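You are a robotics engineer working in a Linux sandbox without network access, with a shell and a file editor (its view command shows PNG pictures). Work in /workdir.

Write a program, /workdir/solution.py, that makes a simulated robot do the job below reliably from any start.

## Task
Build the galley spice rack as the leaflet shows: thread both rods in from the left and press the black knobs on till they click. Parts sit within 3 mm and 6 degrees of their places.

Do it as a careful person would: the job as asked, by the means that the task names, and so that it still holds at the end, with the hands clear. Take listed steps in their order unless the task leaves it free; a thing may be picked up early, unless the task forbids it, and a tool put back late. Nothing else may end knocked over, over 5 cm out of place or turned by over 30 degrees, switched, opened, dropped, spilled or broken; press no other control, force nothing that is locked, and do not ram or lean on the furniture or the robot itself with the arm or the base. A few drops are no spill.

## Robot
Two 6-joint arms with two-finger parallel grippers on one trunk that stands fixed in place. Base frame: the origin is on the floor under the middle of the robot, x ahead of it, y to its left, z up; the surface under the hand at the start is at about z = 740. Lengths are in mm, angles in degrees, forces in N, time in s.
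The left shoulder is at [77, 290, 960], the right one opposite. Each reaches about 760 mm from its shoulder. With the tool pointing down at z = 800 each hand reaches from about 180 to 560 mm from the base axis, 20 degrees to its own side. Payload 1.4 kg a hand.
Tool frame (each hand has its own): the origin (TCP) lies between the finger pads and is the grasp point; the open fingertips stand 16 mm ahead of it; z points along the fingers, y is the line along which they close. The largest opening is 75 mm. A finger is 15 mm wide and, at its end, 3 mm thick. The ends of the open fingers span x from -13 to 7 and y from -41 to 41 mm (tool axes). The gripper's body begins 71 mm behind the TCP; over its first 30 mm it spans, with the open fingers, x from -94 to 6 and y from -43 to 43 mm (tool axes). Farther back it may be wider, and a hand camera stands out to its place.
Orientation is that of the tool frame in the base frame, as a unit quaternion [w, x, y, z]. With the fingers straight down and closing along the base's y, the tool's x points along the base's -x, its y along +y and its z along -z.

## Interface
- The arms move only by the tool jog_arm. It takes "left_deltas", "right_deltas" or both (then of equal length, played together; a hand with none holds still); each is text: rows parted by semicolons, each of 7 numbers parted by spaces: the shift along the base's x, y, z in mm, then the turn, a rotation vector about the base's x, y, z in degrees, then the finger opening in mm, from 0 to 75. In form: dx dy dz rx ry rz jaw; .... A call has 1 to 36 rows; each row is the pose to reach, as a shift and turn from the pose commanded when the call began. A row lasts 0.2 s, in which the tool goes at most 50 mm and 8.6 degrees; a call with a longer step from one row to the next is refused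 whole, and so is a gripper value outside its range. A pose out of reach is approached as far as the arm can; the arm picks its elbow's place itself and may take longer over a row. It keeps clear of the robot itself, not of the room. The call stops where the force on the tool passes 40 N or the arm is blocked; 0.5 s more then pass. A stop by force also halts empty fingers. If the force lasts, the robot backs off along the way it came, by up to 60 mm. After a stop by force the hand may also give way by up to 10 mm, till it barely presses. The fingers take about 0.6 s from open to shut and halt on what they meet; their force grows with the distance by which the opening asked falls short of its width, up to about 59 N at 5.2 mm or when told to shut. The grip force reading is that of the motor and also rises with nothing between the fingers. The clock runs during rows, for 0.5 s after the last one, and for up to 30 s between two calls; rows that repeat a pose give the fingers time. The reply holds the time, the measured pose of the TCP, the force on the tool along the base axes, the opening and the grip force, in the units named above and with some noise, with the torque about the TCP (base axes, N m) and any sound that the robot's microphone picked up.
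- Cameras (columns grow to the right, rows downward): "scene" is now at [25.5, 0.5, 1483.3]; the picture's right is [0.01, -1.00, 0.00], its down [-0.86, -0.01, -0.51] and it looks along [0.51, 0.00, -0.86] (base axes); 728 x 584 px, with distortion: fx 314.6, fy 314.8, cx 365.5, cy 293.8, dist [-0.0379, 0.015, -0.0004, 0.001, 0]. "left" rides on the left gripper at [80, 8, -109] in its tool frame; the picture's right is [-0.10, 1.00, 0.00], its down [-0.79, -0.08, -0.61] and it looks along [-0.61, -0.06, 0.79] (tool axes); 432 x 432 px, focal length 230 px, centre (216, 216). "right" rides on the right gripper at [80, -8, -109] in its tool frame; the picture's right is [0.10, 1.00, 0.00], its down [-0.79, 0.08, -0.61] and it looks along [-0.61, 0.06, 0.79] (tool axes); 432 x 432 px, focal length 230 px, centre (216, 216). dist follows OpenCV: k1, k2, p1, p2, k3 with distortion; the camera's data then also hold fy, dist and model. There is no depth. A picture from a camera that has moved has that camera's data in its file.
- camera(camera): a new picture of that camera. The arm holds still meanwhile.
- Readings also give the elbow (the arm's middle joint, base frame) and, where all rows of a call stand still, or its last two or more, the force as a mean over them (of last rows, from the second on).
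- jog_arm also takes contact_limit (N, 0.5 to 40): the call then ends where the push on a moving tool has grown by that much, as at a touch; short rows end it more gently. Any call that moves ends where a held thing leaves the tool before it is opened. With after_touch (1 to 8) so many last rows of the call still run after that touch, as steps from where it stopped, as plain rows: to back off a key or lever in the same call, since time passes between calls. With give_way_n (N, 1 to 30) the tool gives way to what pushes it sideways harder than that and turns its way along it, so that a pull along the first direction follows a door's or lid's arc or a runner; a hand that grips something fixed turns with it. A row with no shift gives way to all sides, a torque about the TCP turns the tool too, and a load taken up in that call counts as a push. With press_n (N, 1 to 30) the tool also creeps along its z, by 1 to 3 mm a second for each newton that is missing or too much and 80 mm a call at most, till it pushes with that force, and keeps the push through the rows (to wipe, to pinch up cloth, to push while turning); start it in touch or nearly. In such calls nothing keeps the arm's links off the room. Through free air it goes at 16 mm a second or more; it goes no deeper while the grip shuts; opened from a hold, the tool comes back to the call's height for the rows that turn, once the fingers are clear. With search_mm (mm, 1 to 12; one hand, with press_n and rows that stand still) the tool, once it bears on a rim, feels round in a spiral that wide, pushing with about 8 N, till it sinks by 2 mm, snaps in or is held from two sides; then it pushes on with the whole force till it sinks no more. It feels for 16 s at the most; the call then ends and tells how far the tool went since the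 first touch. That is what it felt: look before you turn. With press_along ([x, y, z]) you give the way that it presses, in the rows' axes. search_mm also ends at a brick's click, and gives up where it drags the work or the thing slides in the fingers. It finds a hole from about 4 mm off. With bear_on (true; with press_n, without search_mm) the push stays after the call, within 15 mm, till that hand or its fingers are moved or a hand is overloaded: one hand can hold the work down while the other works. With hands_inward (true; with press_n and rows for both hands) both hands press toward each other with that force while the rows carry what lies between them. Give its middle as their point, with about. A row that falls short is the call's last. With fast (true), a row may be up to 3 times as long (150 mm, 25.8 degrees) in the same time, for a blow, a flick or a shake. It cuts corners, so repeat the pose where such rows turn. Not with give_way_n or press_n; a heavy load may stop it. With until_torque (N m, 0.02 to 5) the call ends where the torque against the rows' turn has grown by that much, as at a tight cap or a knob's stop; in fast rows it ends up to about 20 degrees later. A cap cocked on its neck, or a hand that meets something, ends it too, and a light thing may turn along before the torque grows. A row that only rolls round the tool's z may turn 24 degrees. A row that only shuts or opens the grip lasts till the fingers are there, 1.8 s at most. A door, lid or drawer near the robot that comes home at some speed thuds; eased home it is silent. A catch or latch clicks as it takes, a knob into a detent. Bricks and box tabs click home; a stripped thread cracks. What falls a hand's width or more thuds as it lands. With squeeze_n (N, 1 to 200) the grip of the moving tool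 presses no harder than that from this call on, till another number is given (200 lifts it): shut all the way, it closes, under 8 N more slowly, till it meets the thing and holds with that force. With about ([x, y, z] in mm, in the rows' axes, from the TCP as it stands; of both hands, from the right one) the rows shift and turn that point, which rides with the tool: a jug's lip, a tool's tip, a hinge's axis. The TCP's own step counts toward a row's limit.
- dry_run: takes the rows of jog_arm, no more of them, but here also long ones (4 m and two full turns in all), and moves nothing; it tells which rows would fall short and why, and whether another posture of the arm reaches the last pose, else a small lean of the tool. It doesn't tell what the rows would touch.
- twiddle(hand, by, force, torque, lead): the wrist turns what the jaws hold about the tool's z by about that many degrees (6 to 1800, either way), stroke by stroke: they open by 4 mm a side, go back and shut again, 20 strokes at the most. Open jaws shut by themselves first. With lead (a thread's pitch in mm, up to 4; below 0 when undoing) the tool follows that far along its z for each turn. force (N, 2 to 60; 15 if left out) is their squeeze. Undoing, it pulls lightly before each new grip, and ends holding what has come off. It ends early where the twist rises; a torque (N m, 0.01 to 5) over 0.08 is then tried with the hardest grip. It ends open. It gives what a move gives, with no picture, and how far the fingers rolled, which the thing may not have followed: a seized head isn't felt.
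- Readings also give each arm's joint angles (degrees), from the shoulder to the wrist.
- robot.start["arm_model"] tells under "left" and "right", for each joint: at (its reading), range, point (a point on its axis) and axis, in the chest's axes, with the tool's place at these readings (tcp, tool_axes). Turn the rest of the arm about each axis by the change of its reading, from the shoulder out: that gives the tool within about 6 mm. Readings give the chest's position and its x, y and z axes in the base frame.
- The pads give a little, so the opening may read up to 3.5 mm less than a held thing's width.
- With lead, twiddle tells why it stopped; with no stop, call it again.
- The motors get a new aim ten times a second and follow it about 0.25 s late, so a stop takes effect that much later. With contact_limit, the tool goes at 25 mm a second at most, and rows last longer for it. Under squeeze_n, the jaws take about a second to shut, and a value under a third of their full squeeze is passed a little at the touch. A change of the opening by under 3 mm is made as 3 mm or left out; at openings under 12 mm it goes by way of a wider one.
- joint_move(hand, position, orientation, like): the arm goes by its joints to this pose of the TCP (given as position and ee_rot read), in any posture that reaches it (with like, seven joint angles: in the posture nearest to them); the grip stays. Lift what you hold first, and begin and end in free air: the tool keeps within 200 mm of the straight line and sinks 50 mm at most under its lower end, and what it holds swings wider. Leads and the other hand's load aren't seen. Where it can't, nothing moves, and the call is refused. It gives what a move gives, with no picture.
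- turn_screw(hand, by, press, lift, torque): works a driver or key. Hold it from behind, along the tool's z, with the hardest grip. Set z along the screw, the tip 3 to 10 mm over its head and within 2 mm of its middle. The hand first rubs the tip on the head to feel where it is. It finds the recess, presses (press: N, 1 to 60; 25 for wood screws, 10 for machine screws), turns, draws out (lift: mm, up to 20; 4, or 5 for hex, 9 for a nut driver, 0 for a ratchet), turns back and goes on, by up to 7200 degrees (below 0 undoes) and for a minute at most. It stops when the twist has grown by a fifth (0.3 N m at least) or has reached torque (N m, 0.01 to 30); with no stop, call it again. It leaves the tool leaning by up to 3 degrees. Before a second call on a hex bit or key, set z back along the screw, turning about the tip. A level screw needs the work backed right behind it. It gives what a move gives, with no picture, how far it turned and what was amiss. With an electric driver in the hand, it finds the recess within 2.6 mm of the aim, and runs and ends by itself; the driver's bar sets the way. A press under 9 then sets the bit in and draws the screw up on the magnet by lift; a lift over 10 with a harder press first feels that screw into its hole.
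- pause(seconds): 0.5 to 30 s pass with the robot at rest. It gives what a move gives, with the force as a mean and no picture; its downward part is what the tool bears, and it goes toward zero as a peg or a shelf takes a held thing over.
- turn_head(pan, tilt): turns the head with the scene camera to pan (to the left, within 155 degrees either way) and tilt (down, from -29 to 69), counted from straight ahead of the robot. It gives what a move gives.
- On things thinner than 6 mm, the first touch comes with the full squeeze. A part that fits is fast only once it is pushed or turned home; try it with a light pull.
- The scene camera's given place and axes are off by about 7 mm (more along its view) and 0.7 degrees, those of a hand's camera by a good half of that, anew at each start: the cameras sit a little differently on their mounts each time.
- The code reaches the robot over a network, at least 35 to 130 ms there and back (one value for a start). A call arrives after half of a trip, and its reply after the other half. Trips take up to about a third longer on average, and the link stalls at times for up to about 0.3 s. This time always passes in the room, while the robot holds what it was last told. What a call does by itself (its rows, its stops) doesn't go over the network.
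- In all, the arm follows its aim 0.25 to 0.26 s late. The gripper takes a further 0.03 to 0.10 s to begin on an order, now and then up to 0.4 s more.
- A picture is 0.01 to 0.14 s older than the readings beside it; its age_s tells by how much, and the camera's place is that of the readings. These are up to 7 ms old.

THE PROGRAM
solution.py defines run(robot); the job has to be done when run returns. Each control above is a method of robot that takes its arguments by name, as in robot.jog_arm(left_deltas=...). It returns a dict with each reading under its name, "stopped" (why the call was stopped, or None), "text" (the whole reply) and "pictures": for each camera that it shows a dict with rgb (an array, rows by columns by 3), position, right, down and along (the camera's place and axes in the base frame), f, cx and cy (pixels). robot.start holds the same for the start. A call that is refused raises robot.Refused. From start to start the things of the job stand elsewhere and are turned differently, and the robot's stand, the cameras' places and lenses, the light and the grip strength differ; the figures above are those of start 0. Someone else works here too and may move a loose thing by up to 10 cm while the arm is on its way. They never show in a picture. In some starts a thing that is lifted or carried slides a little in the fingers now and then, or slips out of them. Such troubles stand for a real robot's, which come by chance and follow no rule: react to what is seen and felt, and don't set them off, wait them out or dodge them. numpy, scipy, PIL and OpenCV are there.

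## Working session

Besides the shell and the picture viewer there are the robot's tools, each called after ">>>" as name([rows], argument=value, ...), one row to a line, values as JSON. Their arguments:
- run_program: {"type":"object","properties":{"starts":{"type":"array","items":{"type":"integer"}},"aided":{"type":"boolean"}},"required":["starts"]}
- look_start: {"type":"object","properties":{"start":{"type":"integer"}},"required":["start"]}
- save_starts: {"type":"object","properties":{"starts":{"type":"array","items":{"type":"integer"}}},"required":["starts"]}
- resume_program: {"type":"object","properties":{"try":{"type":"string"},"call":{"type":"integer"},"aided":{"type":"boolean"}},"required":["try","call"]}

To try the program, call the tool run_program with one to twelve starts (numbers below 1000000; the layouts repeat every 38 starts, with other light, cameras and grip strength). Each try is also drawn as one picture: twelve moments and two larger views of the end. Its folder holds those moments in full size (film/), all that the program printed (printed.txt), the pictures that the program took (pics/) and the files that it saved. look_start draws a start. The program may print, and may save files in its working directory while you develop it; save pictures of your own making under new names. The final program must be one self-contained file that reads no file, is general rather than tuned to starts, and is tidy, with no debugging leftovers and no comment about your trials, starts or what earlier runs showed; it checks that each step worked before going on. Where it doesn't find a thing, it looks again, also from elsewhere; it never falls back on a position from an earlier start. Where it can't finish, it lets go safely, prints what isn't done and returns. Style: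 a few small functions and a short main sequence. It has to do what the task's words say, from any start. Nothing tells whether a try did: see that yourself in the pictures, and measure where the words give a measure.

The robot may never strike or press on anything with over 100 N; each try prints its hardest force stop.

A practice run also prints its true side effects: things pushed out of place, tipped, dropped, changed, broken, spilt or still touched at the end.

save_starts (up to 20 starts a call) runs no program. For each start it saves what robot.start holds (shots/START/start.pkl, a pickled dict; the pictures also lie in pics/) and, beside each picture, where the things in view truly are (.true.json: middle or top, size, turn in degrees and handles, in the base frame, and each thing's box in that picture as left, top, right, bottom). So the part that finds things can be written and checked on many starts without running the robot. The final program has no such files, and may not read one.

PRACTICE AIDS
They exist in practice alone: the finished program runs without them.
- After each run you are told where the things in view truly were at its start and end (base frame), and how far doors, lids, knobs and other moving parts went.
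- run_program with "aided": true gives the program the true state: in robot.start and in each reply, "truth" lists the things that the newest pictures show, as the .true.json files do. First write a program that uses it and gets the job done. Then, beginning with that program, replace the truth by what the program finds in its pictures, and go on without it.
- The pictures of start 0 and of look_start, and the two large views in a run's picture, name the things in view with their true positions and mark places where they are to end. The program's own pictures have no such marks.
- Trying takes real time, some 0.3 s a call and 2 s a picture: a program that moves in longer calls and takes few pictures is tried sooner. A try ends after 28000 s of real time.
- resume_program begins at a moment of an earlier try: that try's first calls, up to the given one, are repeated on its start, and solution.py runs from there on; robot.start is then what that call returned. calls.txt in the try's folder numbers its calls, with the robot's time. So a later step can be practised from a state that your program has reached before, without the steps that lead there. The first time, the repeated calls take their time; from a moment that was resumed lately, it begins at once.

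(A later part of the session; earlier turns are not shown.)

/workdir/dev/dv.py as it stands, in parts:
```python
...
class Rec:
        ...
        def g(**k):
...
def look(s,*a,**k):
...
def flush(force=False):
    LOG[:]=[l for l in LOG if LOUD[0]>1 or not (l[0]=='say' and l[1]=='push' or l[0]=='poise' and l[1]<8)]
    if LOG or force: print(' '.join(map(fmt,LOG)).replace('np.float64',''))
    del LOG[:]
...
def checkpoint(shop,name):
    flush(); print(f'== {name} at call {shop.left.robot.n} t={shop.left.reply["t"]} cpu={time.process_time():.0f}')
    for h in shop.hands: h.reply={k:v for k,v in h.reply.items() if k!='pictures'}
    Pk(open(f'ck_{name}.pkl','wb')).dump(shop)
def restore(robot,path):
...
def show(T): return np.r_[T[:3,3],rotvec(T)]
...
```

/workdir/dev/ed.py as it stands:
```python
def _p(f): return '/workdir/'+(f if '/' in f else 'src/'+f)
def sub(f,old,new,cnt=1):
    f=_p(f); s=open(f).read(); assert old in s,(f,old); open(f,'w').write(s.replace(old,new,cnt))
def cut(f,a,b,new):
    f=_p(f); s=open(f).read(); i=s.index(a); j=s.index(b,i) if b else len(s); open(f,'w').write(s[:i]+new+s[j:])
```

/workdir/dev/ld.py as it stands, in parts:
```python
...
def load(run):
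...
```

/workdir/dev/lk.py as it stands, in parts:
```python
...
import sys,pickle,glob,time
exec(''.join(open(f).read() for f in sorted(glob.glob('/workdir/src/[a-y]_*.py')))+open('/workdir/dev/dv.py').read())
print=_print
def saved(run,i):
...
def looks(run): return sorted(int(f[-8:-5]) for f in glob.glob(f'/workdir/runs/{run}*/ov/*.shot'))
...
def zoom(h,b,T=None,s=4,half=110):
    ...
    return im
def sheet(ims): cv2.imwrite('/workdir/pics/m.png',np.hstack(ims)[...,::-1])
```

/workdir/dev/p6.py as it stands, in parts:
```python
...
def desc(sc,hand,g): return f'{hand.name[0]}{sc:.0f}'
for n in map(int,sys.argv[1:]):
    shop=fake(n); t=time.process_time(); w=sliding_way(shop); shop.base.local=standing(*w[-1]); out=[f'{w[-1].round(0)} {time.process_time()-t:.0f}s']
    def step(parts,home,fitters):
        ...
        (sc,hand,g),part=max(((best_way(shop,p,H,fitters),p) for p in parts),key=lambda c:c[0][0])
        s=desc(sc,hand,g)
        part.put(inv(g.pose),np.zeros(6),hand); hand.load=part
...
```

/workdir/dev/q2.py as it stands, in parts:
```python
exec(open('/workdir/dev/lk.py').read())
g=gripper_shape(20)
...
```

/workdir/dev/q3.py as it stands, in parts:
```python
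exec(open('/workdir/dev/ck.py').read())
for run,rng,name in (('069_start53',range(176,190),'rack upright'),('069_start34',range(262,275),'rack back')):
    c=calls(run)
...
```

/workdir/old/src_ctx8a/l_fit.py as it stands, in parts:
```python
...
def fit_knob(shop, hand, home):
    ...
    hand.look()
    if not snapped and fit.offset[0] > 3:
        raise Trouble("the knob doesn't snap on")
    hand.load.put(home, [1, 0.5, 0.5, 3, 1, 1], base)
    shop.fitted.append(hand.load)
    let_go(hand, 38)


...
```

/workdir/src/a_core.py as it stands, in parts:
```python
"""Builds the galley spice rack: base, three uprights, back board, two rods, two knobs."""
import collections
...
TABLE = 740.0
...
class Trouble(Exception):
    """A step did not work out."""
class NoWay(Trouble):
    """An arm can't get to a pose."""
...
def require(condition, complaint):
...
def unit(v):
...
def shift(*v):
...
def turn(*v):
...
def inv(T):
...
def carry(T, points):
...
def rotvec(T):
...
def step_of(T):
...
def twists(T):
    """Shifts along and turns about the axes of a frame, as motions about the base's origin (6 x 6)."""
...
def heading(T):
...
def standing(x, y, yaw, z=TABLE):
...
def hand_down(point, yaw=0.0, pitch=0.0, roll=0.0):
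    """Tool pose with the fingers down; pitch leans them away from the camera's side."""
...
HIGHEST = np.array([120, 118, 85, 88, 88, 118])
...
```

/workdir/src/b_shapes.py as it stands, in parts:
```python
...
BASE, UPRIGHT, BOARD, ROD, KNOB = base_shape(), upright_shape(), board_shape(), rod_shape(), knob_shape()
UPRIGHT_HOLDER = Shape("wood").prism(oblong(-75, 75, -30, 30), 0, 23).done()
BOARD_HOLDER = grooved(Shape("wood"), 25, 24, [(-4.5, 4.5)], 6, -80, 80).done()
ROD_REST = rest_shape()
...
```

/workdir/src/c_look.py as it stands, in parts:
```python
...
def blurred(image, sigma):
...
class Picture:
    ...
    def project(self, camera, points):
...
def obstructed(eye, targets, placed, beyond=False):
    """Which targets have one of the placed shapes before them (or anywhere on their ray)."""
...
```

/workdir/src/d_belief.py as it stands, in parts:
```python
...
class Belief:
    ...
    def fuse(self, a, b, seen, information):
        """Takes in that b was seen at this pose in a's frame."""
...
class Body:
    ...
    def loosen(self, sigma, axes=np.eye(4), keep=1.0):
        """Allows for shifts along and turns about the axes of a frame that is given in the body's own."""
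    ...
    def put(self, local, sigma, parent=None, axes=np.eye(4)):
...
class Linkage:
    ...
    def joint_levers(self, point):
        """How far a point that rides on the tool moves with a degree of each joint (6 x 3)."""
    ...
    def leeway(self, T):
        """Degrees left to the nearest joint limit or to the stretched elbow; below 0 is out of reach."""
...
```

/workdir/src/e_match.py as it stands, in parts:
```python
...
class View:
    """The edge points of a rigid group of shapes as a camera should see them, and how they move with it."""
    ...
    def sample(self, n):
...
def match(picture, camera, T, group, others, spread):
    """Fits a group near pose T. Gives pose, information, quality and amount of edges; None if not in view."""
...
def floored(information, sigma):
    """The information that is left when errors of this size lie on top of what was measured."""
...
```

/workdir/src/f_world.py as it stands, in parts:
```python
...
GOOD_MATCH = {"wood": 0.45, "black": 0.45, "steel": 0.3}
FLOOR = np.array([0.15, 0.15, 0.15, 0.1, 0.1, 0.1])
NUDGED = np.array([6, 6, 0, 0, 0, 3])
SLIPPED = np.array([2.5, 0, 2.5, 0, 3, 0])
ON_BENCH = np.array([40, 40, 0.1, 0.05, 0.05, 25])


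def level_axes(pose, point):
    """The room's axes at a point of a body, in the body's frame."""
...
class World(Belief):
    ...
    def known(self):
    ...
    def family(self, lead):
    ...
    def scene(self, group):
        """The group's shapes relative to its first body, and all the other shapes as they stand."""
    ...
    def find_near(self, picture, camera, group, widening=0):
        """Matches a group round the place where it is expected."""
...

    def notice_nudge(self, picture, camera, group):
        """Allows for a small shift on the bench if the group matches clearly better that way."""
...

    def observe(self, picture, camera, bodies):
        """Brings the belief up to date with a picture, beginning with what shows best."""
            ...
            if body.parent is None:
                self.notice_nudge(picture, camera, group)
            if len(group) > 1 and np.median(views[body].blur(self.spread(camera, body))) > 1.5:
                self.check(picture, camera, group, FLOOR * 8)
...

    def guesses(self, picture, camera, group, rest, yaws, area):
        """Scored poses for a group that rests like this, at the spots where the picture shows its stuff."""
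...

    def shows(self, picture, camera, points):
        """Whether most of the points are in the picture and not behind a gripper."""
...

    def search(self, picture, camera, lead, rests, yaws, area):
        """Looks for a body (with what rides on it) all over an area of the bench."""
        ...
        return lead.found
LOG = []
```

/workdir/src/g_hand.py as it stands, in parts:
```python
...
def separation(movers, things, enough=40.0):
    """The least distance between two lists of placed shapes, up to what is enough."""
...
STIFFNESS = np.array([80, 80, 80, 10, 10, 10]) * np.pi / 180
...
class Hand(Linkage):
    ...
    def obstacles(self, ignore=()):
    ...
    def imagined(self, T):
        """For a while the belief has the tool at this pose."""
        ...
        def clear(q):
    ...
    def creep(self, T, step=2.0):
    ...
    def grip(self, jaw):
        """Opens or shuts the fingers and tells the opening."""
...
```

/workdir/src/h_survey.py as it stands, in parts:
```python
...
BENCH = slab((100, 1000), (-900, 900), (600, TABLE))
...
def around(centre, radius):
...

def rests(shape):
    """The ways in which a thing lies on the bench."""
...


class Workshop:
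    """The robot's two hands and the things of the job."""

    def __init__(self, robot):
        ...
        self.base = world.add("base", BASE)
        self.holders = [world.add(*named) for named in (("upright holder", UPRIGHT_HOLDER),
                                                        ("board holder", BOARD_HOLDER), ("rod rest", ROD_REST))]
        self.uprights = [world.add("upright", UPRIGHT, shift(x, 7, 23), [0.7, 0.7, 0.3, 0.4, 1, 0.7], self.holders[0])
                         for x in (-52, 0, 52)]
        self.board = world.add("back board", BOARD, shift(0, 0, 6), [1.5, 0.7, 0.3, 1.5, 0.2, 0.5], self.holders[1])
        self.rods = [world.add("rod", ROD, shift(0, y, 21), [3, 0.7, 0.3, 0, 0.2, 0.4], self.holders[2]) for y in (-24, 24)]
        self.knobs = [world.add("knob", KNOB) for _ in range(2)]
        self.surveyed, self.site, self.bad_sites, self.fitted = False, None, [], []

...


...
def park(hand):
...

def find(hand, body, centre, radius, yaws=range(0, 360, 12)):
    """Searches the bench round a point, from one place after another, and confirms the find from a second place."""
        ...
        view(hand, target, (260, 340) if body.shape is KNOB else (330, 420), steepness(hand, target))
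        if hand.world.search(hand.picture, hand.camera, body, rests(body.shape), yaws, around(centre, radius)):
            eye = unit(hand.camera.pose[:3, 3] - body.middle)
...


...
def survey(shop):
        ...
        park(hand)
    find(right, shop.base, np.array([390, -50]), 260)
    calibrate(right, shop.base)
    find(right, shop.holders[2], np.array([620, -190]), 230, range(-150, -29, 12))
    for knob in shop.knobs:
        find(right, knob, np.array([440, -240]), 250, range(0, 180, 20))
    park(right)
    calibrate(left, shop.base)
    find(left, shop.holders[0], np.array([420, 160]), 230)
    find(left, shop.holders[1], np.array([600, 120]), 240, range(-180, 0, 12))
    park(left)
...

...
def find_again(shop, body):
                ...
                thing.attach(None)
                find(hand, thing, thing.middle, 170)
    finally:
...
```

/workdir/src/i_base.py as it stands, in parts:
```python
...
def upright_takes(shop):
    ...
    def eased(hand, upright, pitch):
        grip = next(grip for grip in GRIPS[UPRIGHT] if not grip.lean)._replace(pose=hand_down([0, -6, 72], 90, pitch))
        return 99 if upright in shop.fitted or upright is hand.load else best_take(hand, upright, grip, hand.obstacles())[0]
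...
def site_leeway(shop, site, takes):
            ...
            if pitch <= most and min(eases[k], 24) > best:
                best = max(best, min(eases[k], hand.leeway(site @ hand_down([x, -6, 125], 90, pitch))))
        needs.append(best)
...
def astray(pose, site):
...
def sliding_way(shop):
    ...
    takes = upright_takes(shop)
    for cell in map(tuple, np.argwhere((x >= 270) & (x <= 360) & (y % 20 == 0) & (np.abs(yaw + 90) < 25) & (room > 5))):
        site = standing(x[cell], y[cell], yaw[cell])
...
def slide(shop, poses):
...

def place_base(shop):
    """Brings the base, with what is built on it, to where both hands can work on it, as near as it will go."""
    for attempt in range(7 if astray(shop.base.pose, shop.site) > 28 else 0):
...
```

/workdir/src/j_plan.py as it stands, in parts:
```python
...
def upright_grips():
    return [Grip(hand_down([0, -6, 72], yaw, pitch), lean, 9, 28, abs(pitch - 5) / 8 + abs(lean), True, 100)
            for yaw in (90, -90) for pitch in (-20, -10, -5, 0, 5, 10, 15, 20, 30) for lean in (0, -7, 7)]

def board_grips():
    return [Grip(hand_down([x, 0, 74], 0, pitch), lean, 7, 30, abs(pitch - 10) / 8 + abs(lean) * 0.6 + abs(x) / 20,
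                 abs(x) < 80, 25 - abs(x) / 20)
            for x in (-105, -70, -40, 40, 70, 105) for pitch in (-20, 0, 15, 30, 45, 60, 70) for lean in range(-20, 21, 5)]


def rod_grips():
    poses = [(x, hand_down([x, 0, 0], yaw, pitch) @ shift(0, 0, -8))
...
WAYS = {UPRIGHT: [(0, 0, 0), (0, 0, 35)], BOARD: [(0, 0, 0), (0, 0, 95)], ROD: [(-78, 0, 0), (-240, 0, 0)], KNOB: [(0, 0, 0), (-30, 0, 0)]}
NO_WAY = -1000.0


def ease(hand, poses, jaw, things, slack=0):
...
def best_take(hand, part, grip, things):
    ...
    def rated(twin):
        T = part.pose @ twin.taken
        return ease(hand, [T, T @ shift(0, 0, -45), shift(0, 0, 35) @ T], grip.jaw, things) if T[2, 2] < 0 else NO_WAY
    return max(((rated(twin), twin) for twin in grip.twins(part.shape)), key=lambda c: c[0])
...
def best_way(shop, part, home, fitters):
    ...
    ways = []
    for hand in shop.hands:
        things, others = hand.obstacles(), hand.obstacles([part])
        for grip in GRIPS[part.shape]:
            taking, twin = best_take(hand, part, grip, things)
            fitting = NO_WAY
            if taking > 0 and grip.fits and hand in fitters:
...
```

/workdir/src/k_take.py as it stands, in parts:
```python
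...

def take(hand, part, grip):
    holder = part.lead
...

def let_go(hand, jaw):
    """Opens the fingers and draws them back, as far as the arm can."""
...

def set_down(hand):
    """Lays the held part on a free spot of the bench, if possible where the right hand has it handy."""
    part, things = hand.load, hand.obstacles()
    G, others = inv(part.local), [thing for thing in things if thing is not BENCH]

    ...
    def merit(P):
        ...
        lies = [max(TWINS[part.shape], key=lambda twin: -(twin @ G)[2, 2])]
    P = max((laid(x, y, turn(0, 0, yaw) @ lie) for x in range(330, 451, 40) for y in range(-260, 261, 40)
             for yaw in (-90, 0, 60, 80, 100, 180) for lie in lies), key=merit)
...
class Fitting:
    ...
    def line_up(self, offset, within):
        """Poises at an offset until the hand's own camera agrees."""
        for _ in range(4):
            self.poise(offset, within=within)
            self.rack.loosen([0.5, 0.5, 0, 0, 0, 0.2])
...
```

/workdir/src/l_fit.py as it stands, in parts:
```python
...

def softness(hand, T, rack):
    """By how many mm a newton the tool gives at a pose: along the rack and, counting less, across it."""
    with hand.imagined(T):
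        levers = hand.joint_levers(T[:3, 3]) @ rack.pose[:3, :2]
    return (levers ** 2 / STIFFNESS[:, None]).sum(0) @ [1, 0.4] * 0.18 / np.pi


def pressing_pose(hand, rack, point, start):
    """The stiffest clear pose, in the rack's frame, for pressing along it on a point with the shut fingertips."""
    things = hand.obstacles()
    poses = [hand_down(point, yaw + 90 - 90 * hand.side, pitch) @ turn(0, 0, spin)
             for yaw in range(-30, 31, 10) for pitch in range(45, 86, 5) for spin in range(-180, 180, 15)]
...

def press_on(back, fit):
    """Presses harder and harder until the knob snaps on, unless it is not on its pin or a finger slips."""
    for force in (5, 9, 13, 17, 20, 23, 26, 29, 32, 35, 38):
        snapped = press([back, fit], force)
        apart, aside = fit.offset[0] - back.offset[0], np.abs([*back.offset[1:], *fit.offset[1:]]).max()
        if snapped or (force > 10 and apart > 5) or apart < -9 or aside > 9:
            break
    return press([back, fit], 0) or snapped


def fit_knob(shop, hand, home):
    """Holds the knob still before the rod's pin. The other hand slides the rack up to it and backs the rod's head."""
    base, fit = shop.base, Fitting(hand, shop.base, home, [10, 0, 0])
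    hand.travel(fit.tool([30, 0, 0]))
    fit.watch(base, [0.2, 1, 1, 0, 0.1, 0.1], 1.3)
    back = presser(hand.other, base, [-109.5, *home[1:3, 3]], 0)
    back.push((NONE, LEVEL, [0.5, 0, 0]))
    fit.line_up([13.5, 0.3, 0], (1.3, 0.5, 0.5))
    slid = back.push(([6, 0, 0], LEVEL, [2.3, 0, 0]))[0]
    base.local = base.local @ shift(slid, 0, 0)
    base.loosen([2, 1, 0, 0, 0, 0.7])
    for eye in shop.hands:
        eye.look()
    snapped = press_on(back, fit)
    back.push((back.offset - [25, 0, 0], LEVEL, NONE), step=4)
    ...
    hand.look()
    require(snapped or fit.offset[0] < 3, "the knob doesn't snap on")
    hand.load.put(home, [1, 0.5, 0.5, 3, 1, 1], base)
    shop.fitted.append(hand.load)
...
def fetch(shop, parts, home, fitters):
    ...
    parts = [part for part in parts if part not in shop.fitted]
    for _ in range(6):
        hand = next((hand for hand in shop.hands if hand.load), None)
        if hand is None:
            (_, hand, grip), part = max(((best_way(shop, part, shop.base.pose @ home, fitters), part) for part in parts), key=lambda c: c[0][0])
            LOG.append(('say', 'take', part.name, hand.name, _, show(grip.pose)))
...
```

```bash
cd /workdir && python3 - <<'E'
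exec(open('dev/ed.py').read())
# --- search over lies
cut('f_world.py','    def notice_nudge','    def observe','''    def notice_shift(self, picture, camera, group, sigma, axes):
        """Allows for a shift of this size if the group matches clearly better that way."""
        lead, still = group[0], self.find_near(picture, camera, group)
        if still and still[3] > 12 and still[2] < 0.72:
            A = twists(axes) * sigma
            shifted = self.find_near(picture, camera, group, A @ A.T)
            if shifted and shifted[2] > max(still[2] + 0.08, 0.55):
                LOG.append(('say', 'nudged', 0, 999, lead.name, still[2], shifted[2], step_of(inv(lead.pose) @ shifted[0])))
                lead.loosen(sigma, axes)
                self.fuse(camera, lead, inv(camera.pose) @ shifted[0], floored(shifted[1], FLOOR * 8))

''')
sub('f_world.py','''                self.notice_nudge(picture, camera, group)
''','''                self.notice_shift(picture, camera, group, NUDGED, level_axes(body.pose, body.shape.middle))
            elif body.parent is camera.parent:
                self.notice_shift(picture, camera, group, SLIPPED * [4, 0, 4, 0, 2, 0], inv(body.local))
''')
cut('f_world.py','    def guesses(','    def shows','''    def guesses(self, picture, camera, group, lies, area):
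        """Scored poses for a group that lies in one of these ways, at the spots where the picture shows its stuff."""
        shapes, others = self.scene(group)
        stuff, eye = group[0].shape.stuff, camera[:3, 3]
        uv = np.argwhere(blurred(picture.stuff[stuff], 2.5)[::2, ::2] > 0.3)[:, ::-1] * 2.0
        rays = picture.rays(camera, uv)
        rays = rays[rays[:, 2] < -0.3]
        for lie in lies:
            middle = carry(lie, group[0].shape.middle)
            spots = np.unique(np.round((eye + rays * (middle[2] - eye[2]) / rays[:, 2:])[:, :2] / 5), axis=0) * 5
            spots = np.c_[spots, np.full(len(spots), middle[2])][area(spots)]
            spots = spots[~obstructed(eye, spots, others)]
            cells = np.round(spots / 110)
            for near in (spots[(cells == cell).all(1)] for cell in np.unique(cells, axis=0)):
                pose = shift(near.mean(0) - middle) @ lie
                view = View(picture, camera, pose, shapes, [])
                if view.amount > 6:
                    k = view.sample(100)
                    uv = picture.project(camera, view.points[k] + (near - near.mean(0))[:, None])
                    score = picture.merit(stuff, 2.5, uv, view.normal[k], view.bare[k]).mean(1)
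                    yield score.max(), shift(near[score.argmax()] - near.mean(0)) @ pose

''')
cut('f_world.py','    def search(','LOG = []','''    def vacant(self, lead, pose):
        """Whether no other thing of the same shape is known to be at about this pose."""
        return all(np.linalg.norm(body.middle - carry(pose, lead.shape.middle)) > 15
                   for body in self.known() if body is not lead and body.shape is lead.shape)

    def search(self, picture, camera, lead, lies, area):
        """Looks for a body (with what rides on it) all over an area of the bench."""
        group = [lead] + [body for body in self.family(lead) if body is not lead]
        guesses = sorted(self.guesses(picture, camera.pose, group, lies, area), key=lambda guess: -guess[0])
        doubt, fits = FALLEN if lead.shape in SEATS else ON_BENCH, []
        for pose in [pose for _, pose in guesses if self.vacant(lead, pose)][:8]:
            if not self.shows(picture, camera, carry(pose, lead.shape.corners)):
                continue
            lead.put(pose, doubt, axes=level_axes(pose, lead.shape.middle))
            sight = unit(lead.middle - camera.pose[:3, 3])
            rough = block_diag((np.eye(3) - np.outer(sight, sight)) / 4 ** 2, np.diag([0, 0, 1 / 7 ** 2]))
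            A = np.linalg.inv(twists(level_axes(pose, lead.shape.middle)))
            spread = np.linalg.inv(np.linalg.inv(self.spread(camera, lead)) + A.T @ rough @ A)
            fit = match(picture, camera.pose, pose, *self.scene(group), spread)
            if fit and (fit[3] > 25 or lead.shape is KNOB):
                fits.append((fit[2] * fit[3] / (fit[3] + 10), pose, fit))
        LOG.append(('search', lead.name, [(round(f[0], 2), round(f[2][2], 2), round(f[2][3])) for f in fits]))
        _, pose, fit = max(fits, key=lambda f: f[0], default=(0, None, None))
        lead.found = fit is not None and fit[2] > GOOD_MATCH[lead.shape.stuff] + 0.1
        if lead.found:
            lead.put(pose, doubt, axes=level_axes(pose, lead.shape.middle))
            self.fuse(camera, lead, inv(camera.pose) @ fit[0], floored(fit[1], FLOOR * 8))
        return lead.found
''')
sub('f_world.py','''ON_BENCH = np.array([40, 40, 0.1, 0.05, 0.05, 25])
''','''ON_BENCH = np.array([40, 40, 0.1, 0.05, 0.05, 25])
FALLEN = np.array([40, 40, 4, 5, 5, 25])
SEATS = {UPRIGHT: 23, BOARD: 6, ROD: 21}
''')
cut('h_survey.py','def rests(shape):','class Workshop','''def lying(shape, yaws, tilts=((0, 0, 0),)):
    """Poses of a shape that rests on the bench."""
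    return [standing(0, 0, yaw, TABLE - carry(turn(tilt), shape.corners)[:, 2].min()) @ turn(tilt) for yaw in yaws for tilt in tilts]


def likely_lies(body):
    """How a thing may lie that is not where it was: turned a little; a part may also be in its holder, lean there or lie flat."""
    yaw, shape = heading(body.pose), body.shape
    if shape not in SEATS:
        return lying(shape, yaw + np.arange(-84, 85, 12))
    leans, flats = {UPRIGHT: (range(-33, 34, 11), [(0, 90, 0), (0, -90, 0)]), BOARD: ([0], [(90, 0, 0)]), ROD: ([-6, 0, 6], [(0, 1, 0)])}[shape]
    return lying(shape, range(0, 360, 12), flats) + [standing(0, 0, yaw + off, TABLE + SEATS[shape] + 0.5 * abs(lean)) @ turn(0, lean, 0)
                                                     for off in (-10, 0, 10) for lean in leans]


''')
sub('h_survey.py','def find(hand, body, centre, radius, yaws=range(0, 360, 12)):','def find(hand, body, centre, radius, lies):')
sub('h_survey.py','rests(body.shape), yaws, around','lies, around')
sub('h_survey.py','''find(right, shop.base, np.array([390, -50]), 260)''','''find(right, shop.base, np.array([390, -50]), 260, lying(BASE, range(0, 360, 12)))''')
sub('h_survey.py','''230, range(-150, -29, 12))''','''230, lying(ROD_REST, range(-150, -29, 12)))''')
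sub('h_survey.py','''250, range(0, 180, 20))''','''250, lying(KNOB, range(0, 180, 20)))''')
sub('h_survey.py','''np.array([420, 160]), 230)''','''np.array([420, 160]), 230, lying(UPRIGHT_HOLDER, range(0, 360, 12)))''')
sub('h_survey.py','''240, range(-180, 0, 12))''','''240, lying(BOARD_HOLDER, range(-180, 0, 12)))''')
sub('h_survey.py','''find(hand, thing, thing.middle, 170)''','''find(hand, thing, thing.middle, 170, likely_lies(thing))''')
sub('h_survey.py','''UPRIGHT, shift(x, 7, 23)''','''UPRIGHT, shift(x, 7, SEATS[UPRIGHT])''')
sub('h_survey.py','''BOARD, shift(0, 0, 6)''','''BOARD, shift(0, 0, SEATS[BOARD])''')
sub('h_survey.py','''ROD, shift(0, y, 21)''','''ROD, shift(0, y, SEATS[ROD])''')
sub('h_survey.py','''self.surveyed, self.site, self.bad_sites, self.fitted = False, None, [], []''','''self.surveyed, self.site, self.bad_sites, self.balks, self.fitted = False, None, [], [], []''')
sub('dev/dv.py','''    for h in shop.hands:
        h.robot=robot''','''    if not hasattr(shop,'balks'): shop.balks=[]
    for h in shop.hands:
        h.robot=robot''')
# --- site
sub('i_base.py','(x >= 270) & (x <= 360)','(x >= 290) & (x <= 360)')
cut('i_base.py','def place_base','','''def clear_site(shop):
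    """Before the building begins, moves a knob away that lies too near the site. False if there is none."""
    for knob in [] if shop.fitted or any(hand.load for hand in shop.hands) else shop.knobs:
        if separation([(KNOB, knob.pose)], [(BASE, shop.site)], 50) < 40:
            set_down(take(shop, [knob]), [(BASE, shop.site)])
            return True
    return False


def place_base(shop):
    """Brings the base, with what is built on it, to where both hands can work on it, as near as it will go."""
    for attempt in range(8 if astray(shop.base.pose, shop.site) > 28 else 0):
        way = sliding_way(shop)
        shop.site = standing(*way[-1])
        if attempt < 2 and clear_site(shop):
            continue
        poses = [standing(*row, TABLE + (2 if shop.fitted else 4)) for row in way]
        if astray(shop.base.pose, shop.site) < 12 + 2 * attempt or not slide(shop, poses):
            return
''')
cut('k_take.py','def take(hand','def let_go','''def take(shop, parts, home=None, fitters=()):
    """Lifts the handiest of these parts, if possible in a grip in which it can be brought home. Gives the hand."""
    (score, hand, grip), part = max(((best_way(shop, part, home, fitters), part) for part in parts), key=lambda c: c[0][0])
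    LOG.append(('say', 'take', part.name, hand.name, score, grip.fits, show(grip.pose)))
    if score < NO_WAY / 2:
        raise NoWay(f"no hand can take the {part.name}")
    holder = part.lead
    park(hand.other)
    close_on(hand, part, grip)
    if holder is not part:
        holder.loosen(NUDGED)
    hand.creep(shift(0, 0, LIFT) @ hand.pose, 3)
    hand.look()
    return hand


''')
sub('j_plan.py','NO_WAY = -1000.0\n','NO_WAY = -1000.0\nLIFT = 48\n')
sub('j_plan.py','shift(0, 0, 35) @ T], grip.jaw','shift(0, 0, LIFT) @ T], grip.jaw')
sub('k_take.py','''def set_down(hand):''','''def set_down(hand, taken=()):''')
sub('k_take.py','''[thing for thing in things if thing is not BENCH]''','''[thing for thing in [*things, *taken] if thing is not BENCH]''')
sub('k_take.py','for y in range(-260, 261, 40)','for y in range(-340, 261, 40)')
cut('l_fit.py','''            (_, hand, grip), part = max(''','''        things = hand.obstacles()
        score, P''','''            hand = take(shop, parts, shop.base.pose @ home, fitters)
''')
sub('l_fit.py','''        things = hand.obstacles()
        score, P = best_fit(hand, hand.load.shape, inv(hand.load.local), shop.base.pose @ home, things)''','''        score, P = best_fit(hand, hand.load.shape, inv(hand.load.local), shop.base.pose @ home, hand.obstacles())''')
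sub('l_fit.py','    for _ in range(6):\n        hand = next','    for _ in range(4):\n        hand = next')
sub('m_job.py','''    place_base(shop)
    fit(shop''','''    for hand in shop.hands:
        if hand.load and hand.load not in parts:
            set_down(hand)
    place_base(shop)
    fit(shop''')
# --- pressing
cut('l_fit.py','def softness','def pressing_pose','''def softness(hand, T, rack):
    """By how many mm a newton the tool gives at a pose: along the rack and, counting less, across it.
    A pose from which a hard press would have to be commanded beyond a joint's limit counts as very soft."""
    with hand.imagined(T):
        levers = hand.joint_levers(T[:3, 3]) @ rack.pose[:3, :2]
        gives = levers * 0.18 / np.pi / STIFFNESS[:, None]
        beyond = (np.abs(hand.q + 35 * hand.side * gives[:, 0]) - HIGHEST + 3).max()
    return (levers * gives).sum(0) @ [1, 0.4] + max(beyond, 0)


''')
cut('l_fit.py','def press_on','def fit_knob','''def press_on(back, fit):
    """Presses harder and harder until the knob snaps on, unless it is not on its pin or a finger slips.
    Tells whether it snapped and how far it stayed from its seat."""
    for force in (5, 9, 13, 17, 20, 23, 26, 29, 32, 35, 38):
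        snapped = press([back, fit], force)
        apart, aside = fit.offset[0] - back.offset[0], np.abs([*back.offset[1:], *fit.offset[1:]]).max()
        if snapped or (force > 10 and apart > 5) or apart < -9 or aside > 9:
            break
    return press([back, fit], 0) or snapped, apart


def rethink(hand, balks):
    """After two failed presses a knob is taken anew. If it never got onto its pin, it is the wrong way round."""
    if len(balks) > 1:
        hand.hold_grip = hand.hold_grip._replace(fits=False)
        if min(balks) > 7:
            hand.load.put(hand.load.local @ turn(0, 0, 180), np.ones(6), hand)
        balks.clear()


''')
sub('l_fit.py','snapped = press_on(back, fit)','snapped, apart = press_on(back, fit)')
sub('l_fit.py','''    require(snapped or fit.offset[0] < 3, "the knob doesn't snap on")
''','''    if not snapped and fit.offset[0] > 3:
        shop.balks.append(apart)
        rethink(hand, shop.balks)
        raise Trouble("the knob doesn't snap on")
''')
E
grep -h "press 5" runs/069_start17/log.txt runs/067_start6/log.txt runs/068_start21/log.txt runs/069_start35/log.txt | sed 's/.*\[press 5/[press 5/; s/\[press 0.*//' | awk '{n=split($0,a,"press "); print a[n]}' | tr '\n' ' ' | cut -c1-2200
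```

```text
17 [ 3.3 -0.4  0.2] [-0.8  2.   1. ]]  13 [-0.  -1.  -0.6] [ 8.8 -0.6  0.2]]  13 [-0.2 -1.  -0.3] [ 9.3 -0.5  0.7]]  13 [ 0.  -0.9  1.1] [ 9.1 -1.6 -0.5]]  13 [ 0.  -0.2  0. ] [ 9.1 -1.1  0.2]]  13 [ 0.3 -0.2  0.3] [ 8.8 -1.4 -0.1]]  13 [ 0.4 -0.3  0.1] [ 8.9 -1.3 -0.2]]  13 [-7.3 -7.8  5.4] [ 1.1 -0.2  2.4]]  13 [ 0.2 -1.9  0.5] [9.7 0.8 0.7]]  13 [ 1.  -1.  -0.5] [9.5 2.3 0.8]]  13 [0.5 1.6 1.2] [10.  -0.3  1.1]]  13 [ 0.2 -0.7 -1. ] [ 9.7 -1.2 -0.3]]  13 [-0.2  0.3  0.3] [ 9. -0.  1.]]  13 [-0.6 -2.9 -0.1] [ 9.5 -0.   0.8]]  13 [ 0.4 -1.6  0.4] [9.3 0.1 0.6]]  23 [ 4.7  4.4 -5.1] [-7.2 -2.5  3.4]]  20 [ 6.7  3.6 -4.5] [-4.5 -5.7  3.2]]  20 [ 5.6  6.1 -4.6] [-6.4 -3.1  3.3]]  5 [  3.1 -11.4  -0.3] [ 4.7 -1.8  1.8]]  20 [ 3.  -0.8  0.7] [-2.3 -1.6  2.4]]  17 [ 4.1 -0.3  0.9] [-3.4  0.7  1.1]]  26 [7.5 0.6 0.8] [ 0.5 -2.2  0.9]]  5 [ 1.7  0.5 -0.4] [33.4 -1.9 14.7]]  5 [ 1.1  0.3 -0.1] [36.7  0.  11.9]]  5 [ 0.8  0.3 -0.2] [38.7 -1.2 11.4]]  5 [0.4 0.7 0. ] [ 41.7 -17.1  10.9]]  5 [0.6 1.6 0.7] [ 39.2 -11.1  10.3]]  5 [ 0.4  1.6 -1.3] [40.2 -5.5 10.2]]  5 [-1.9  2.6  0.3] [37.6 -4.4 10.6]]  13 [ 0.2 -0.1  0.8] [38.5  1.2  7.3]]  5 [2.7 0.5 1.8] [32.5 11.1 12.8]]  5 [1.5 1.3 0.5] [33.3  9.4 10.7]]  13 [-0.9 -0.5 -2.1] [44.2  6.   9.8]]  5 [0.9 0.9 0.4] [37.3  3.5 12.1]]  5 [-0.5 -0.1  0.7] [39.3  1.3 10.6]]  5 [ 0.3  0.1 -1. ] [39.1  2.9 10.4]]  
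```

```bash
cd /workdir && python3 - <<'E'
exec(open('dev/ed.py').read())
sub('l_fit.py','if min(balks) > 7:','if all(7 < apart < 12 for apart in balks):')
sub('j_plan.py','Grip(hand_down([0, -6, 72], yaw, pitch), lean, 9','Grip(hand_down([0, -6, 66], yaw, pitch), lean, 9')
sub('i_base.py','hand_down([0, -6, 72], 90, pitch)','hand_down([0, -6, 66], 90, pitch)')
sub('i_base.py','hand_down([x, -6, 125], 90, pitch)','hand_down([x, -6, 119], 90, pitch)')
cut('j_plan.py','def board_grips','def rod_grips','''def board_grips():
    return [Grip(hand_down([x, 0, z], 0, pitch), lean, 7, 30, abs(pitch - 10) / 8 + abs(lean) * 0.6 + abs(x) / 20 + (z - 64) / 2,
                 abs(x) < 80, 25 - abs(x) / 20)
            for x in (-105, -70, -40, 40, 70, 105) for z in (64, 74) for pitch in (-20, 0, 15, 30, 45, 60, 70) for lean in range(-20, 21, 5)]


''')
sub('dev/p6.py',"out=[f'{w[-1].round(0)} {time.process_time()-t:.0f}s']","out=[f'{w[-1].round(0)} k{min(separation([(KNOB,k.pose)],[(BASE,shop.base.pose)],99) for k in shop.knobs):.0f}']")
sub('dev/p6.py',"s=desc(sc,hand,g)","s=desc(sc,hand,g)+(f'z{g.pose[2,3]:.0f}' if part.shape is BOARD else '')")
E
(python3 dev/p6.py $(seq 0 18) > /tmp/a.txt 2>&1 &  python3 dev/p6.py $(seq 19 37) > /tmp/b.txt 2>&1; wait; cat /tmp/a.txt /tmp/b.txt)
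```

```text
0 [320.   0. -90.] k40 l33 l34 l34 B l20z64 R l24 l22 K p2.7 r25 p2.3 r22
1 [330. -20. -82.] k99 l32 l34 l35 B l27z64 R l27 l24 K p3.3 r27 p2.2 r25
2 [320.   0. 270.] k97 l34 l33 l31 B l-3z74 R r21* r16* K p3.2 r25 p2.3 r22
3 [330.   0. -82.] k99 l33 l35 l34 B r7z74 R r18* r14* K p3.2 r18 p2.1 r5
4 [350. -60. 270.] k63 r31 l34 l34 B l29z64 R l27 l19 K p3.7 r21 p2.4 r17
5 [330.   0. -82.] k99 l33 l34 l34 B r24z64 R r15* r11* K p3.2 r27 p2.1 r26
6 [ 320. -100.  -90.] k28 r27 l33 l34 B r27z64 R l28 r19* K p3.3 r27 p2.4 r22
7 [360. -40. 262.] k69 l31 l34 l34 B l24z64 R l23 l23 K p3.8 r20 p2.7 r15
8 [310. -20. -82.] k97 l28 l34 l34 B l28z64 R l27 l16 K p2.5 r26 p2.1 r19
9 [320. -80. -82.] k33 r33 l33 l34 B l31z64 R l27 l28 K p3.3 r27 p2.6 r21
10 [300.  20. -90.] k78 l34 l34 l34 B l23z64 R l26 r18* K p3.1 r22 p2.0 r22
11 [320.   0. 270.] k99 l34 l34 l34 B l29z64 R l23 l21 K p2.6 r12 p2.1 r8
12 [320.   0. -90.] k99 l34 l33 l33 B r19z74 R l23 l21 K p3.2 r24 p2.3 r23
13 [360. -40. -98.] k73 l31 l34 l34 B l30z64 R l25 l25 K p3.8 r23 p2.7 r15
14 [320.   0. -90.] k80 l33 l34 l34 B l28z64 R l25 l25 K p2.7 r20 p2.3 r11
15 [ 360. -120. -112.] k9 r33 r34 r32 B l28z64 R l23 l20 K p3.7 r22 p3.3 r22
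16 [330.   0. -82.] k25 l33 l34 l34 B l31z64 R l27 l27 K p3.2 r27 p2.1 r22
17 [350.   0. 270.] k99 l33 l33 r32 B l20z64 R r15* r11* K p3.4 r22 p2.5 r21
18 [320.   0. 270.] k99 l33 l34 l34 B l28z64 R r16* r14* K p3.2 r25 p2.3 r22
19 [360. -40. -98.] k21 l31 l34 l34 B l27z64 R l24 l25 K p3.8 r26 p2.7 r22
20 [360. -40. -98.] k45 l31 l34 l35 B l25z64 R l26 l23 K p3.8 r19 p2.7 r14
21 [320.   0. -90.] k99 l34 l33 l28 B l10z74 R l24 r15* K p3.2 r25 p2.3 r-3*relay
22 [320.   0. -90.] k99 l33 l34 l33 B l15z64 R l24 l24 K p2.6 r24 p2.3 r1*relay
23 [320.   0. -90.] k43 l34 l34 l34 B l29z64 R l26 l26 K p2.7 r26 p2.4 r22
24 [320.   0. -90.] k30 l33 l34 l34 B l12z64 R l24 l17 K p2.7 r22 p2.3 r22
25 [320.   0. -90.] k99 l33 l33 l33 B r15z74 R l24 r14* K p3.2 r26 p2.3 r-3*relay
26 [330. -60. -82.] k83 r27 l35 l34 B l31z64 R l27 l27 K p3.7 r23 p2.3 r20
27 [320.   0. -90.] k99 l33 l34 l33 B r16z74 R l23 l16 K p2.7 r22 p2.3 r15
28 [320.   0. -90.] k99 l34 l34 l33 B r-16z74* R r15* r11* K p3.2 r25 p2.3 r14
29 [330.  40. -82.] k31 l34 l34 l34 B l28z64 R l25 l22 K p3.1 r22 p2.0 r22
30 [320.   0. 270.] k99 l33 l34 l34 B r21z74 R l26 l22 K p2.7 r26 p2.3 r22
31 [320.   0. -90.] k99 l34 l35 l34 B l28z64 R l24 l21 K p3.2 r25 p2.3 r15
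32 [ 350. -140.  -98.] k45 r33 r32 l34 B r30z64 R r15* r11* K p4.1 r27 p3.1 r23
33 [320.   0. -90.] k71 l34 l34 l33 B l28z64 R l24 l21 K p2.7 r22 p2.3 r23
34 [320.   0. -90.] k99 l34 l34 l26 B l17z74 R r15* r11* K p3.2 r25 p2.3 r16
35 [ 320. -100.  270.] k99 r26 l33 l34 B r30z64 R r17* r13* K p3.7 r27 p2.4 r-3*relay
36 [330.   0. -82.] k59 l33 l34 l35 B l23z64 R l28 l27 K p3.2 r25 p2.1 r22
37 [330. -20. -82.] k46 l32 l34 l34 B l30z64 R l27 l27 K p3.3 r27 p2.2 r23
```

```bash
cd /workdir && python3 - <<'E'
exec(open('dev/ed.py').read())
sub('j_plan.py','LIFT = 48\n','')
sub('j_plan.py','shift(0, 0, LIFT) @ T], grip.jaw','shift(0, 0, 35) @ T], grip.jaw')
sub('k_take.py','''    hand.creep(shift(0, 0, LIFT) @ hand.pose, 3)
''','''    hand.creep(max((shift(0, 0, up) @ hand.pose for up in (48, 40, 32)), key=lambda T: min(hand.leeway(T), 3)), 3)
''')
sub('i_base.py','[(BASE, shop.site)], 50) < 40','[(BASE, shop.site)]) < 24')
E
cat > dev/q4.py <<'E'
exec(open('/workdir/dev/lk.py').read())
def go(run,i,name,k,ck=None):
    h=saved(run,i); b=body(h,name,k); b.found=False; b.parent=None
    if ck is not None: b.local=ck
    t=time.process_time(); del LOG[:]
    ok=h.world.search(h.picture,h.camera,b,likely_lies(b),around(b.middle,170))
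    print(run,i,ok,b.middle.round(),rotvec(b.pose).round(),'tilt',np.degrees(np.arccos(b.pose[2,2])).round(),LOG[-1][2][:5],round(time.process_time()-t))
    return zoom(h,b,s=2)
h=saved('069_start53',188); print([(b.found,b.parent is None,b.middle.round()) for b in h.world.bodies if b.name=='upright'])
k=[b.parent is None for b in h.world.bodies if b.name=='upright'].index(True); P=body(h,'upright',k).pose
ims=[go('069_start53',i,'upright',k,P) for i in (188,192,199,202)]
h=saved('069_start34',274); P=body(h,'back board').pose
ims2=[go('069_start34',i,'back board',0,P) for i in looks('069_start34')[looks('069_start34').index(274):][:4]]
cv2.imwrite('/workdir/pics/m.png',np.vstack([np.hstack(ims),np.hstack(ims2)])[...,::-1])
E
python3 dev/q4.py 2>&1 | sed 's/np.float64//g'
```

```text
[(False, True, array([323., 143., 875.])), (False, False, array([339.,  83., 798.])), (False, False, array([ 324., -219.,  792.]))]
069_start53 188 False [265.  50. 744.] [ 47.  81. -47.] tilt 90.0 [((0.39), (0.51), 33), ((0.21), (0.24), 62), ((0.22), (0.26), 60), ((0.39), (0.46), 55), ((0.41), (0.5), 46)] 2
069_start53 192 False [260. -10. 806.] [ -6. -21. -30.] tilt 22.0 [((0.19), (0.26), 29), ((0.35), (0.39), 85), ((0.13), (0.19), 25)] 2
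069_start53 199 False [290. 110. 806.] [ 10.  21. -50.] tilt 22.0 [((0.24), (0.29), 51), ((0.17), (0.21), 50), ((0.05), (0.07), 26), ((0.25), (0.28), 67), ((0.35), (0.38), 95)] 2
069_start53 202 False [275.  80. 798.] [  0.   0. -31.] tilt 0.0 [((0.34), (0.43), 38), ((0.36), (0.44), 42), ((0.18), (0.19), 114), ((0.2), (0.24), 46), ((0.32), (0.36), 95)] 2
069_start34 274 True [606.  -5. 787.] [ -0.   0. -79.] tilt 0.0 [((0.75), (0.8), 160), ((0.49), (0.53), 148), ((0.32), (0.37), 64), ((0.36), (0.42), 65)] 2
069_start34 277 True [607.  -6. 786.] [ -0.   0. -79.] tilt 0.0 [((0.68), (0.71), 202), ((0.21), (0.23), 120), ((0.23), (0.25), 117)] 2
069_start34 283 False [595.   5. 788.] [  0.   0. -89.] tilt 0.0 [((0.32), (0.38), 57), ((0.17), (0.22), 35), ((0.32), (0.36), 91), ((0.14), (0.16), 77)] 1
069_start34 288 True [607.  -5. 785.] [ -1.   0. -79.] tilt 1.0 [((0.77), (0.81), 168), ((0.55), (0.59), 150), ((0.47), (0.52), 112), ((0.45), (0.48), 157), ((0.61), (0.65), 164)] 2
```

View /workdir/pics/m.png

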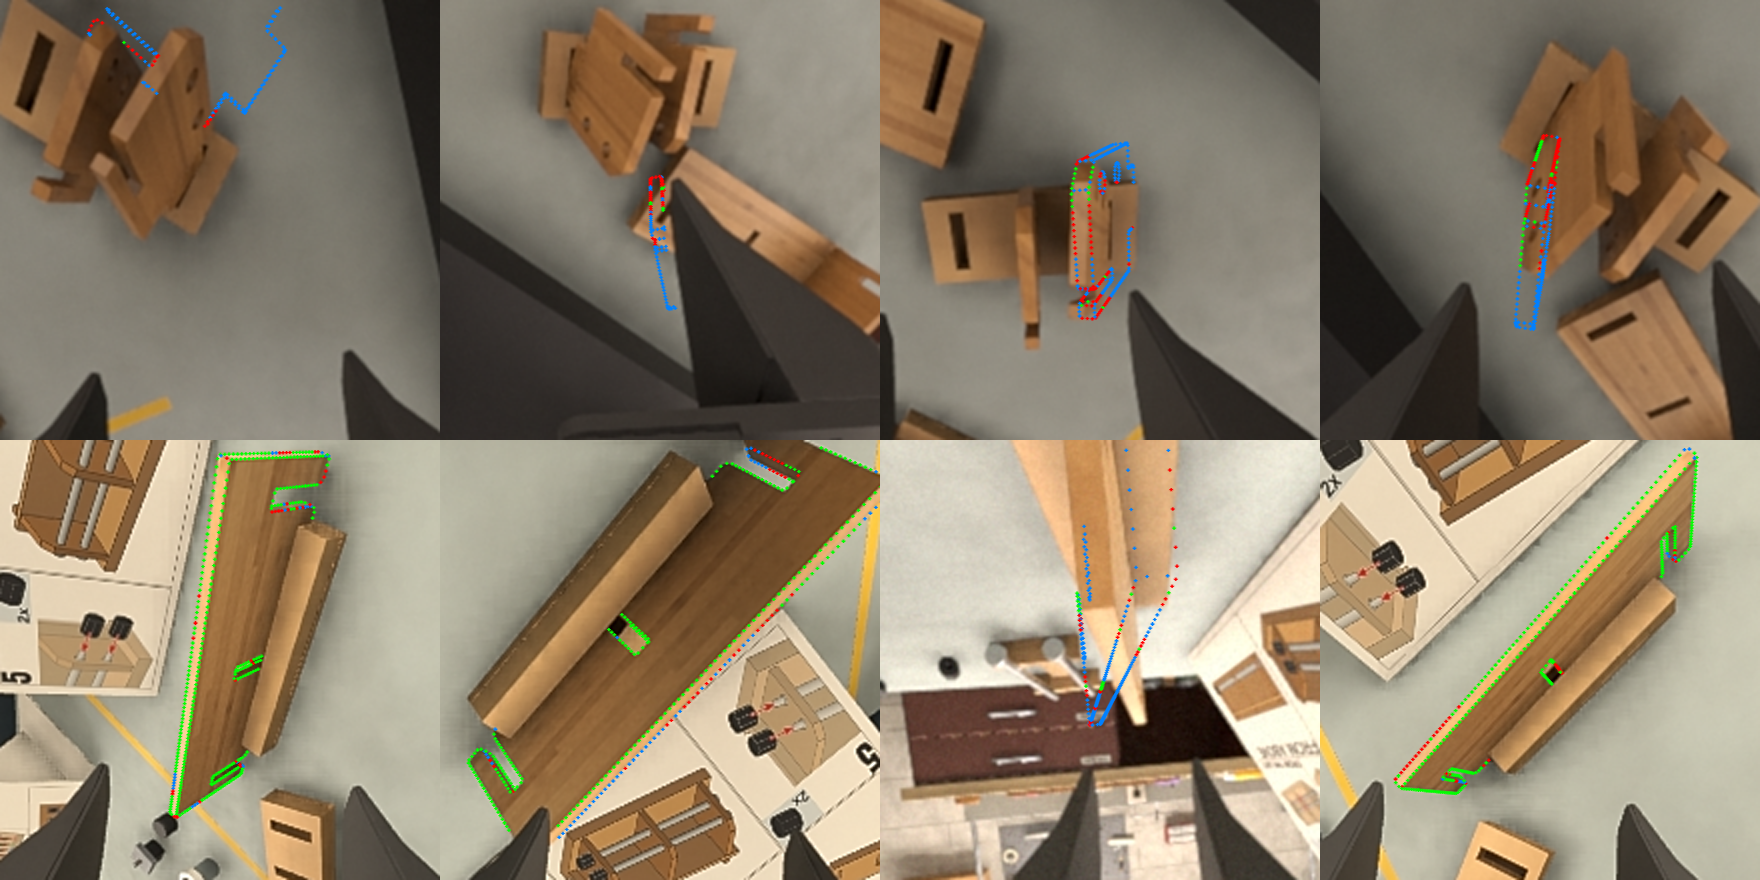

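```bash
cd /workdir && cat > dev/q5.py <<'E'
exec(open('/workdir/dev/q4.py').read().split("h=saved('069_start53',188)")[0])
h=saved('069_start53',188); H=body(h,'upright holder').pose; print(show(H), show(body(h,'upright',0).pose))
P=H@shift(-52,7,23)
ims=[go('069_start53',i,'upright',0,P) for i in (188,192,199,202)]
ims2=[]
for i in (188,192,199,202):
    h=saved('069_start53',i); b=body(h,'upright',0); b.found=False; b.parent=None; H=body(h,'upright holder').pose; res=[]
    for lean in range(-33,34,11):
        T=H@shift(-52,7,23+.5*abs(lean))@turn(0,lean,0)@shift(0,0,0)
        b.put(T,[5,5,4,5,5,5],axes=shift(UPRIGHT.middle))
        f=match(h.picture,h.camera.pose,T,*h.world.scene([b]),h.world.spread(h.camera,b))
        if f: res.append((f[2]*f[3]/(f[3]+10),lean,f))
    s,lean,f=max(res,key=lambda r:r[0]); print(i,[(round(r[0],2),r[1]) for r in res],show(inv(H)@f[0]).round())
    ims2.append(zoom(h,b,f[0],s=2))
cv2.imwrite('/workdir/pics/m.png',np.vstack([np.hstack(ims),np.hstack(ims2)])[...,::-1])
E
python3 dev/q5.py 2>&1 | sed 's/np.float64//g'
```

```text
[333.16  78.49 740.01  -0.    -0.02 -53.71] [328.52 143.38 840.44   3.34  -7.9  -40.41]
069_start53 188 False [310. 135. 802.] [ -6. -10. -64.] tilt 11.0 [((0.35), (0.44), 39), ((0.21), (0.25), 62), ((0.38), (0.5), 32), ((0.16), (0.18), 69), ((0.44), (0.52), 51)] 2
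069_start53 192 False [265.  10. 808.] [-15. -31. -52.] tilt 33.0 [((0.19), (0.22), 58), ((0.34), (0.37), 89), ((0.24), (0.33), 26)] 2
069_start53 199 False [305. 110. 802.] [ -6. -10. -64.] tilt 11.0 [((0.25), (0.32), 38), ((0.2), (0.24), 50), ((0.23), (0.29), 39), ((0.05), (0.07), 26), ((0.23), (0.29), 38)] 2
069_start53 202 False [315.  85. 802.] [ -6. -10. -64.] tilt 11.0 [((0.34), (0.43), 38), ((0.35), (0.43), 42), ((0.24), (0.31), 37), ((0.19), (0.21), 123), ((0.19), (0.21), 92)] 2
188 [((0.17), -33), ((0.18), -22), ((0.17), -11), ((0.14), 0), ((0.74), 11), ((0.75), 22), ((0.27), 33)] [-48.   7.  35.  18.  14.  -2.]
192 [((0.15), -33), ((0.19), -22), ((0.21), -11), ((0.73), 0), ((0.74), 11), ((0.29), 22), ((0.29), 33)] [-49.  10.  34.  18.  14.  -2.]
199 [((0.17), -33), ((0.12), -22), ((0.2), -11), ((0.18), 0), ((0.34), 11), ((0.28), 22), ((0.33), 33)] [-49.   6.  30.   3.  14.  -1.]
202 [((0.05), -33), ((0.17), -22), ((0.21), -11), ((0.18), 0), ((0.69), 11), ((0.34), 22), ((0.24), 33)] [-47.   8.  35.  18.  14.  -2.]
```

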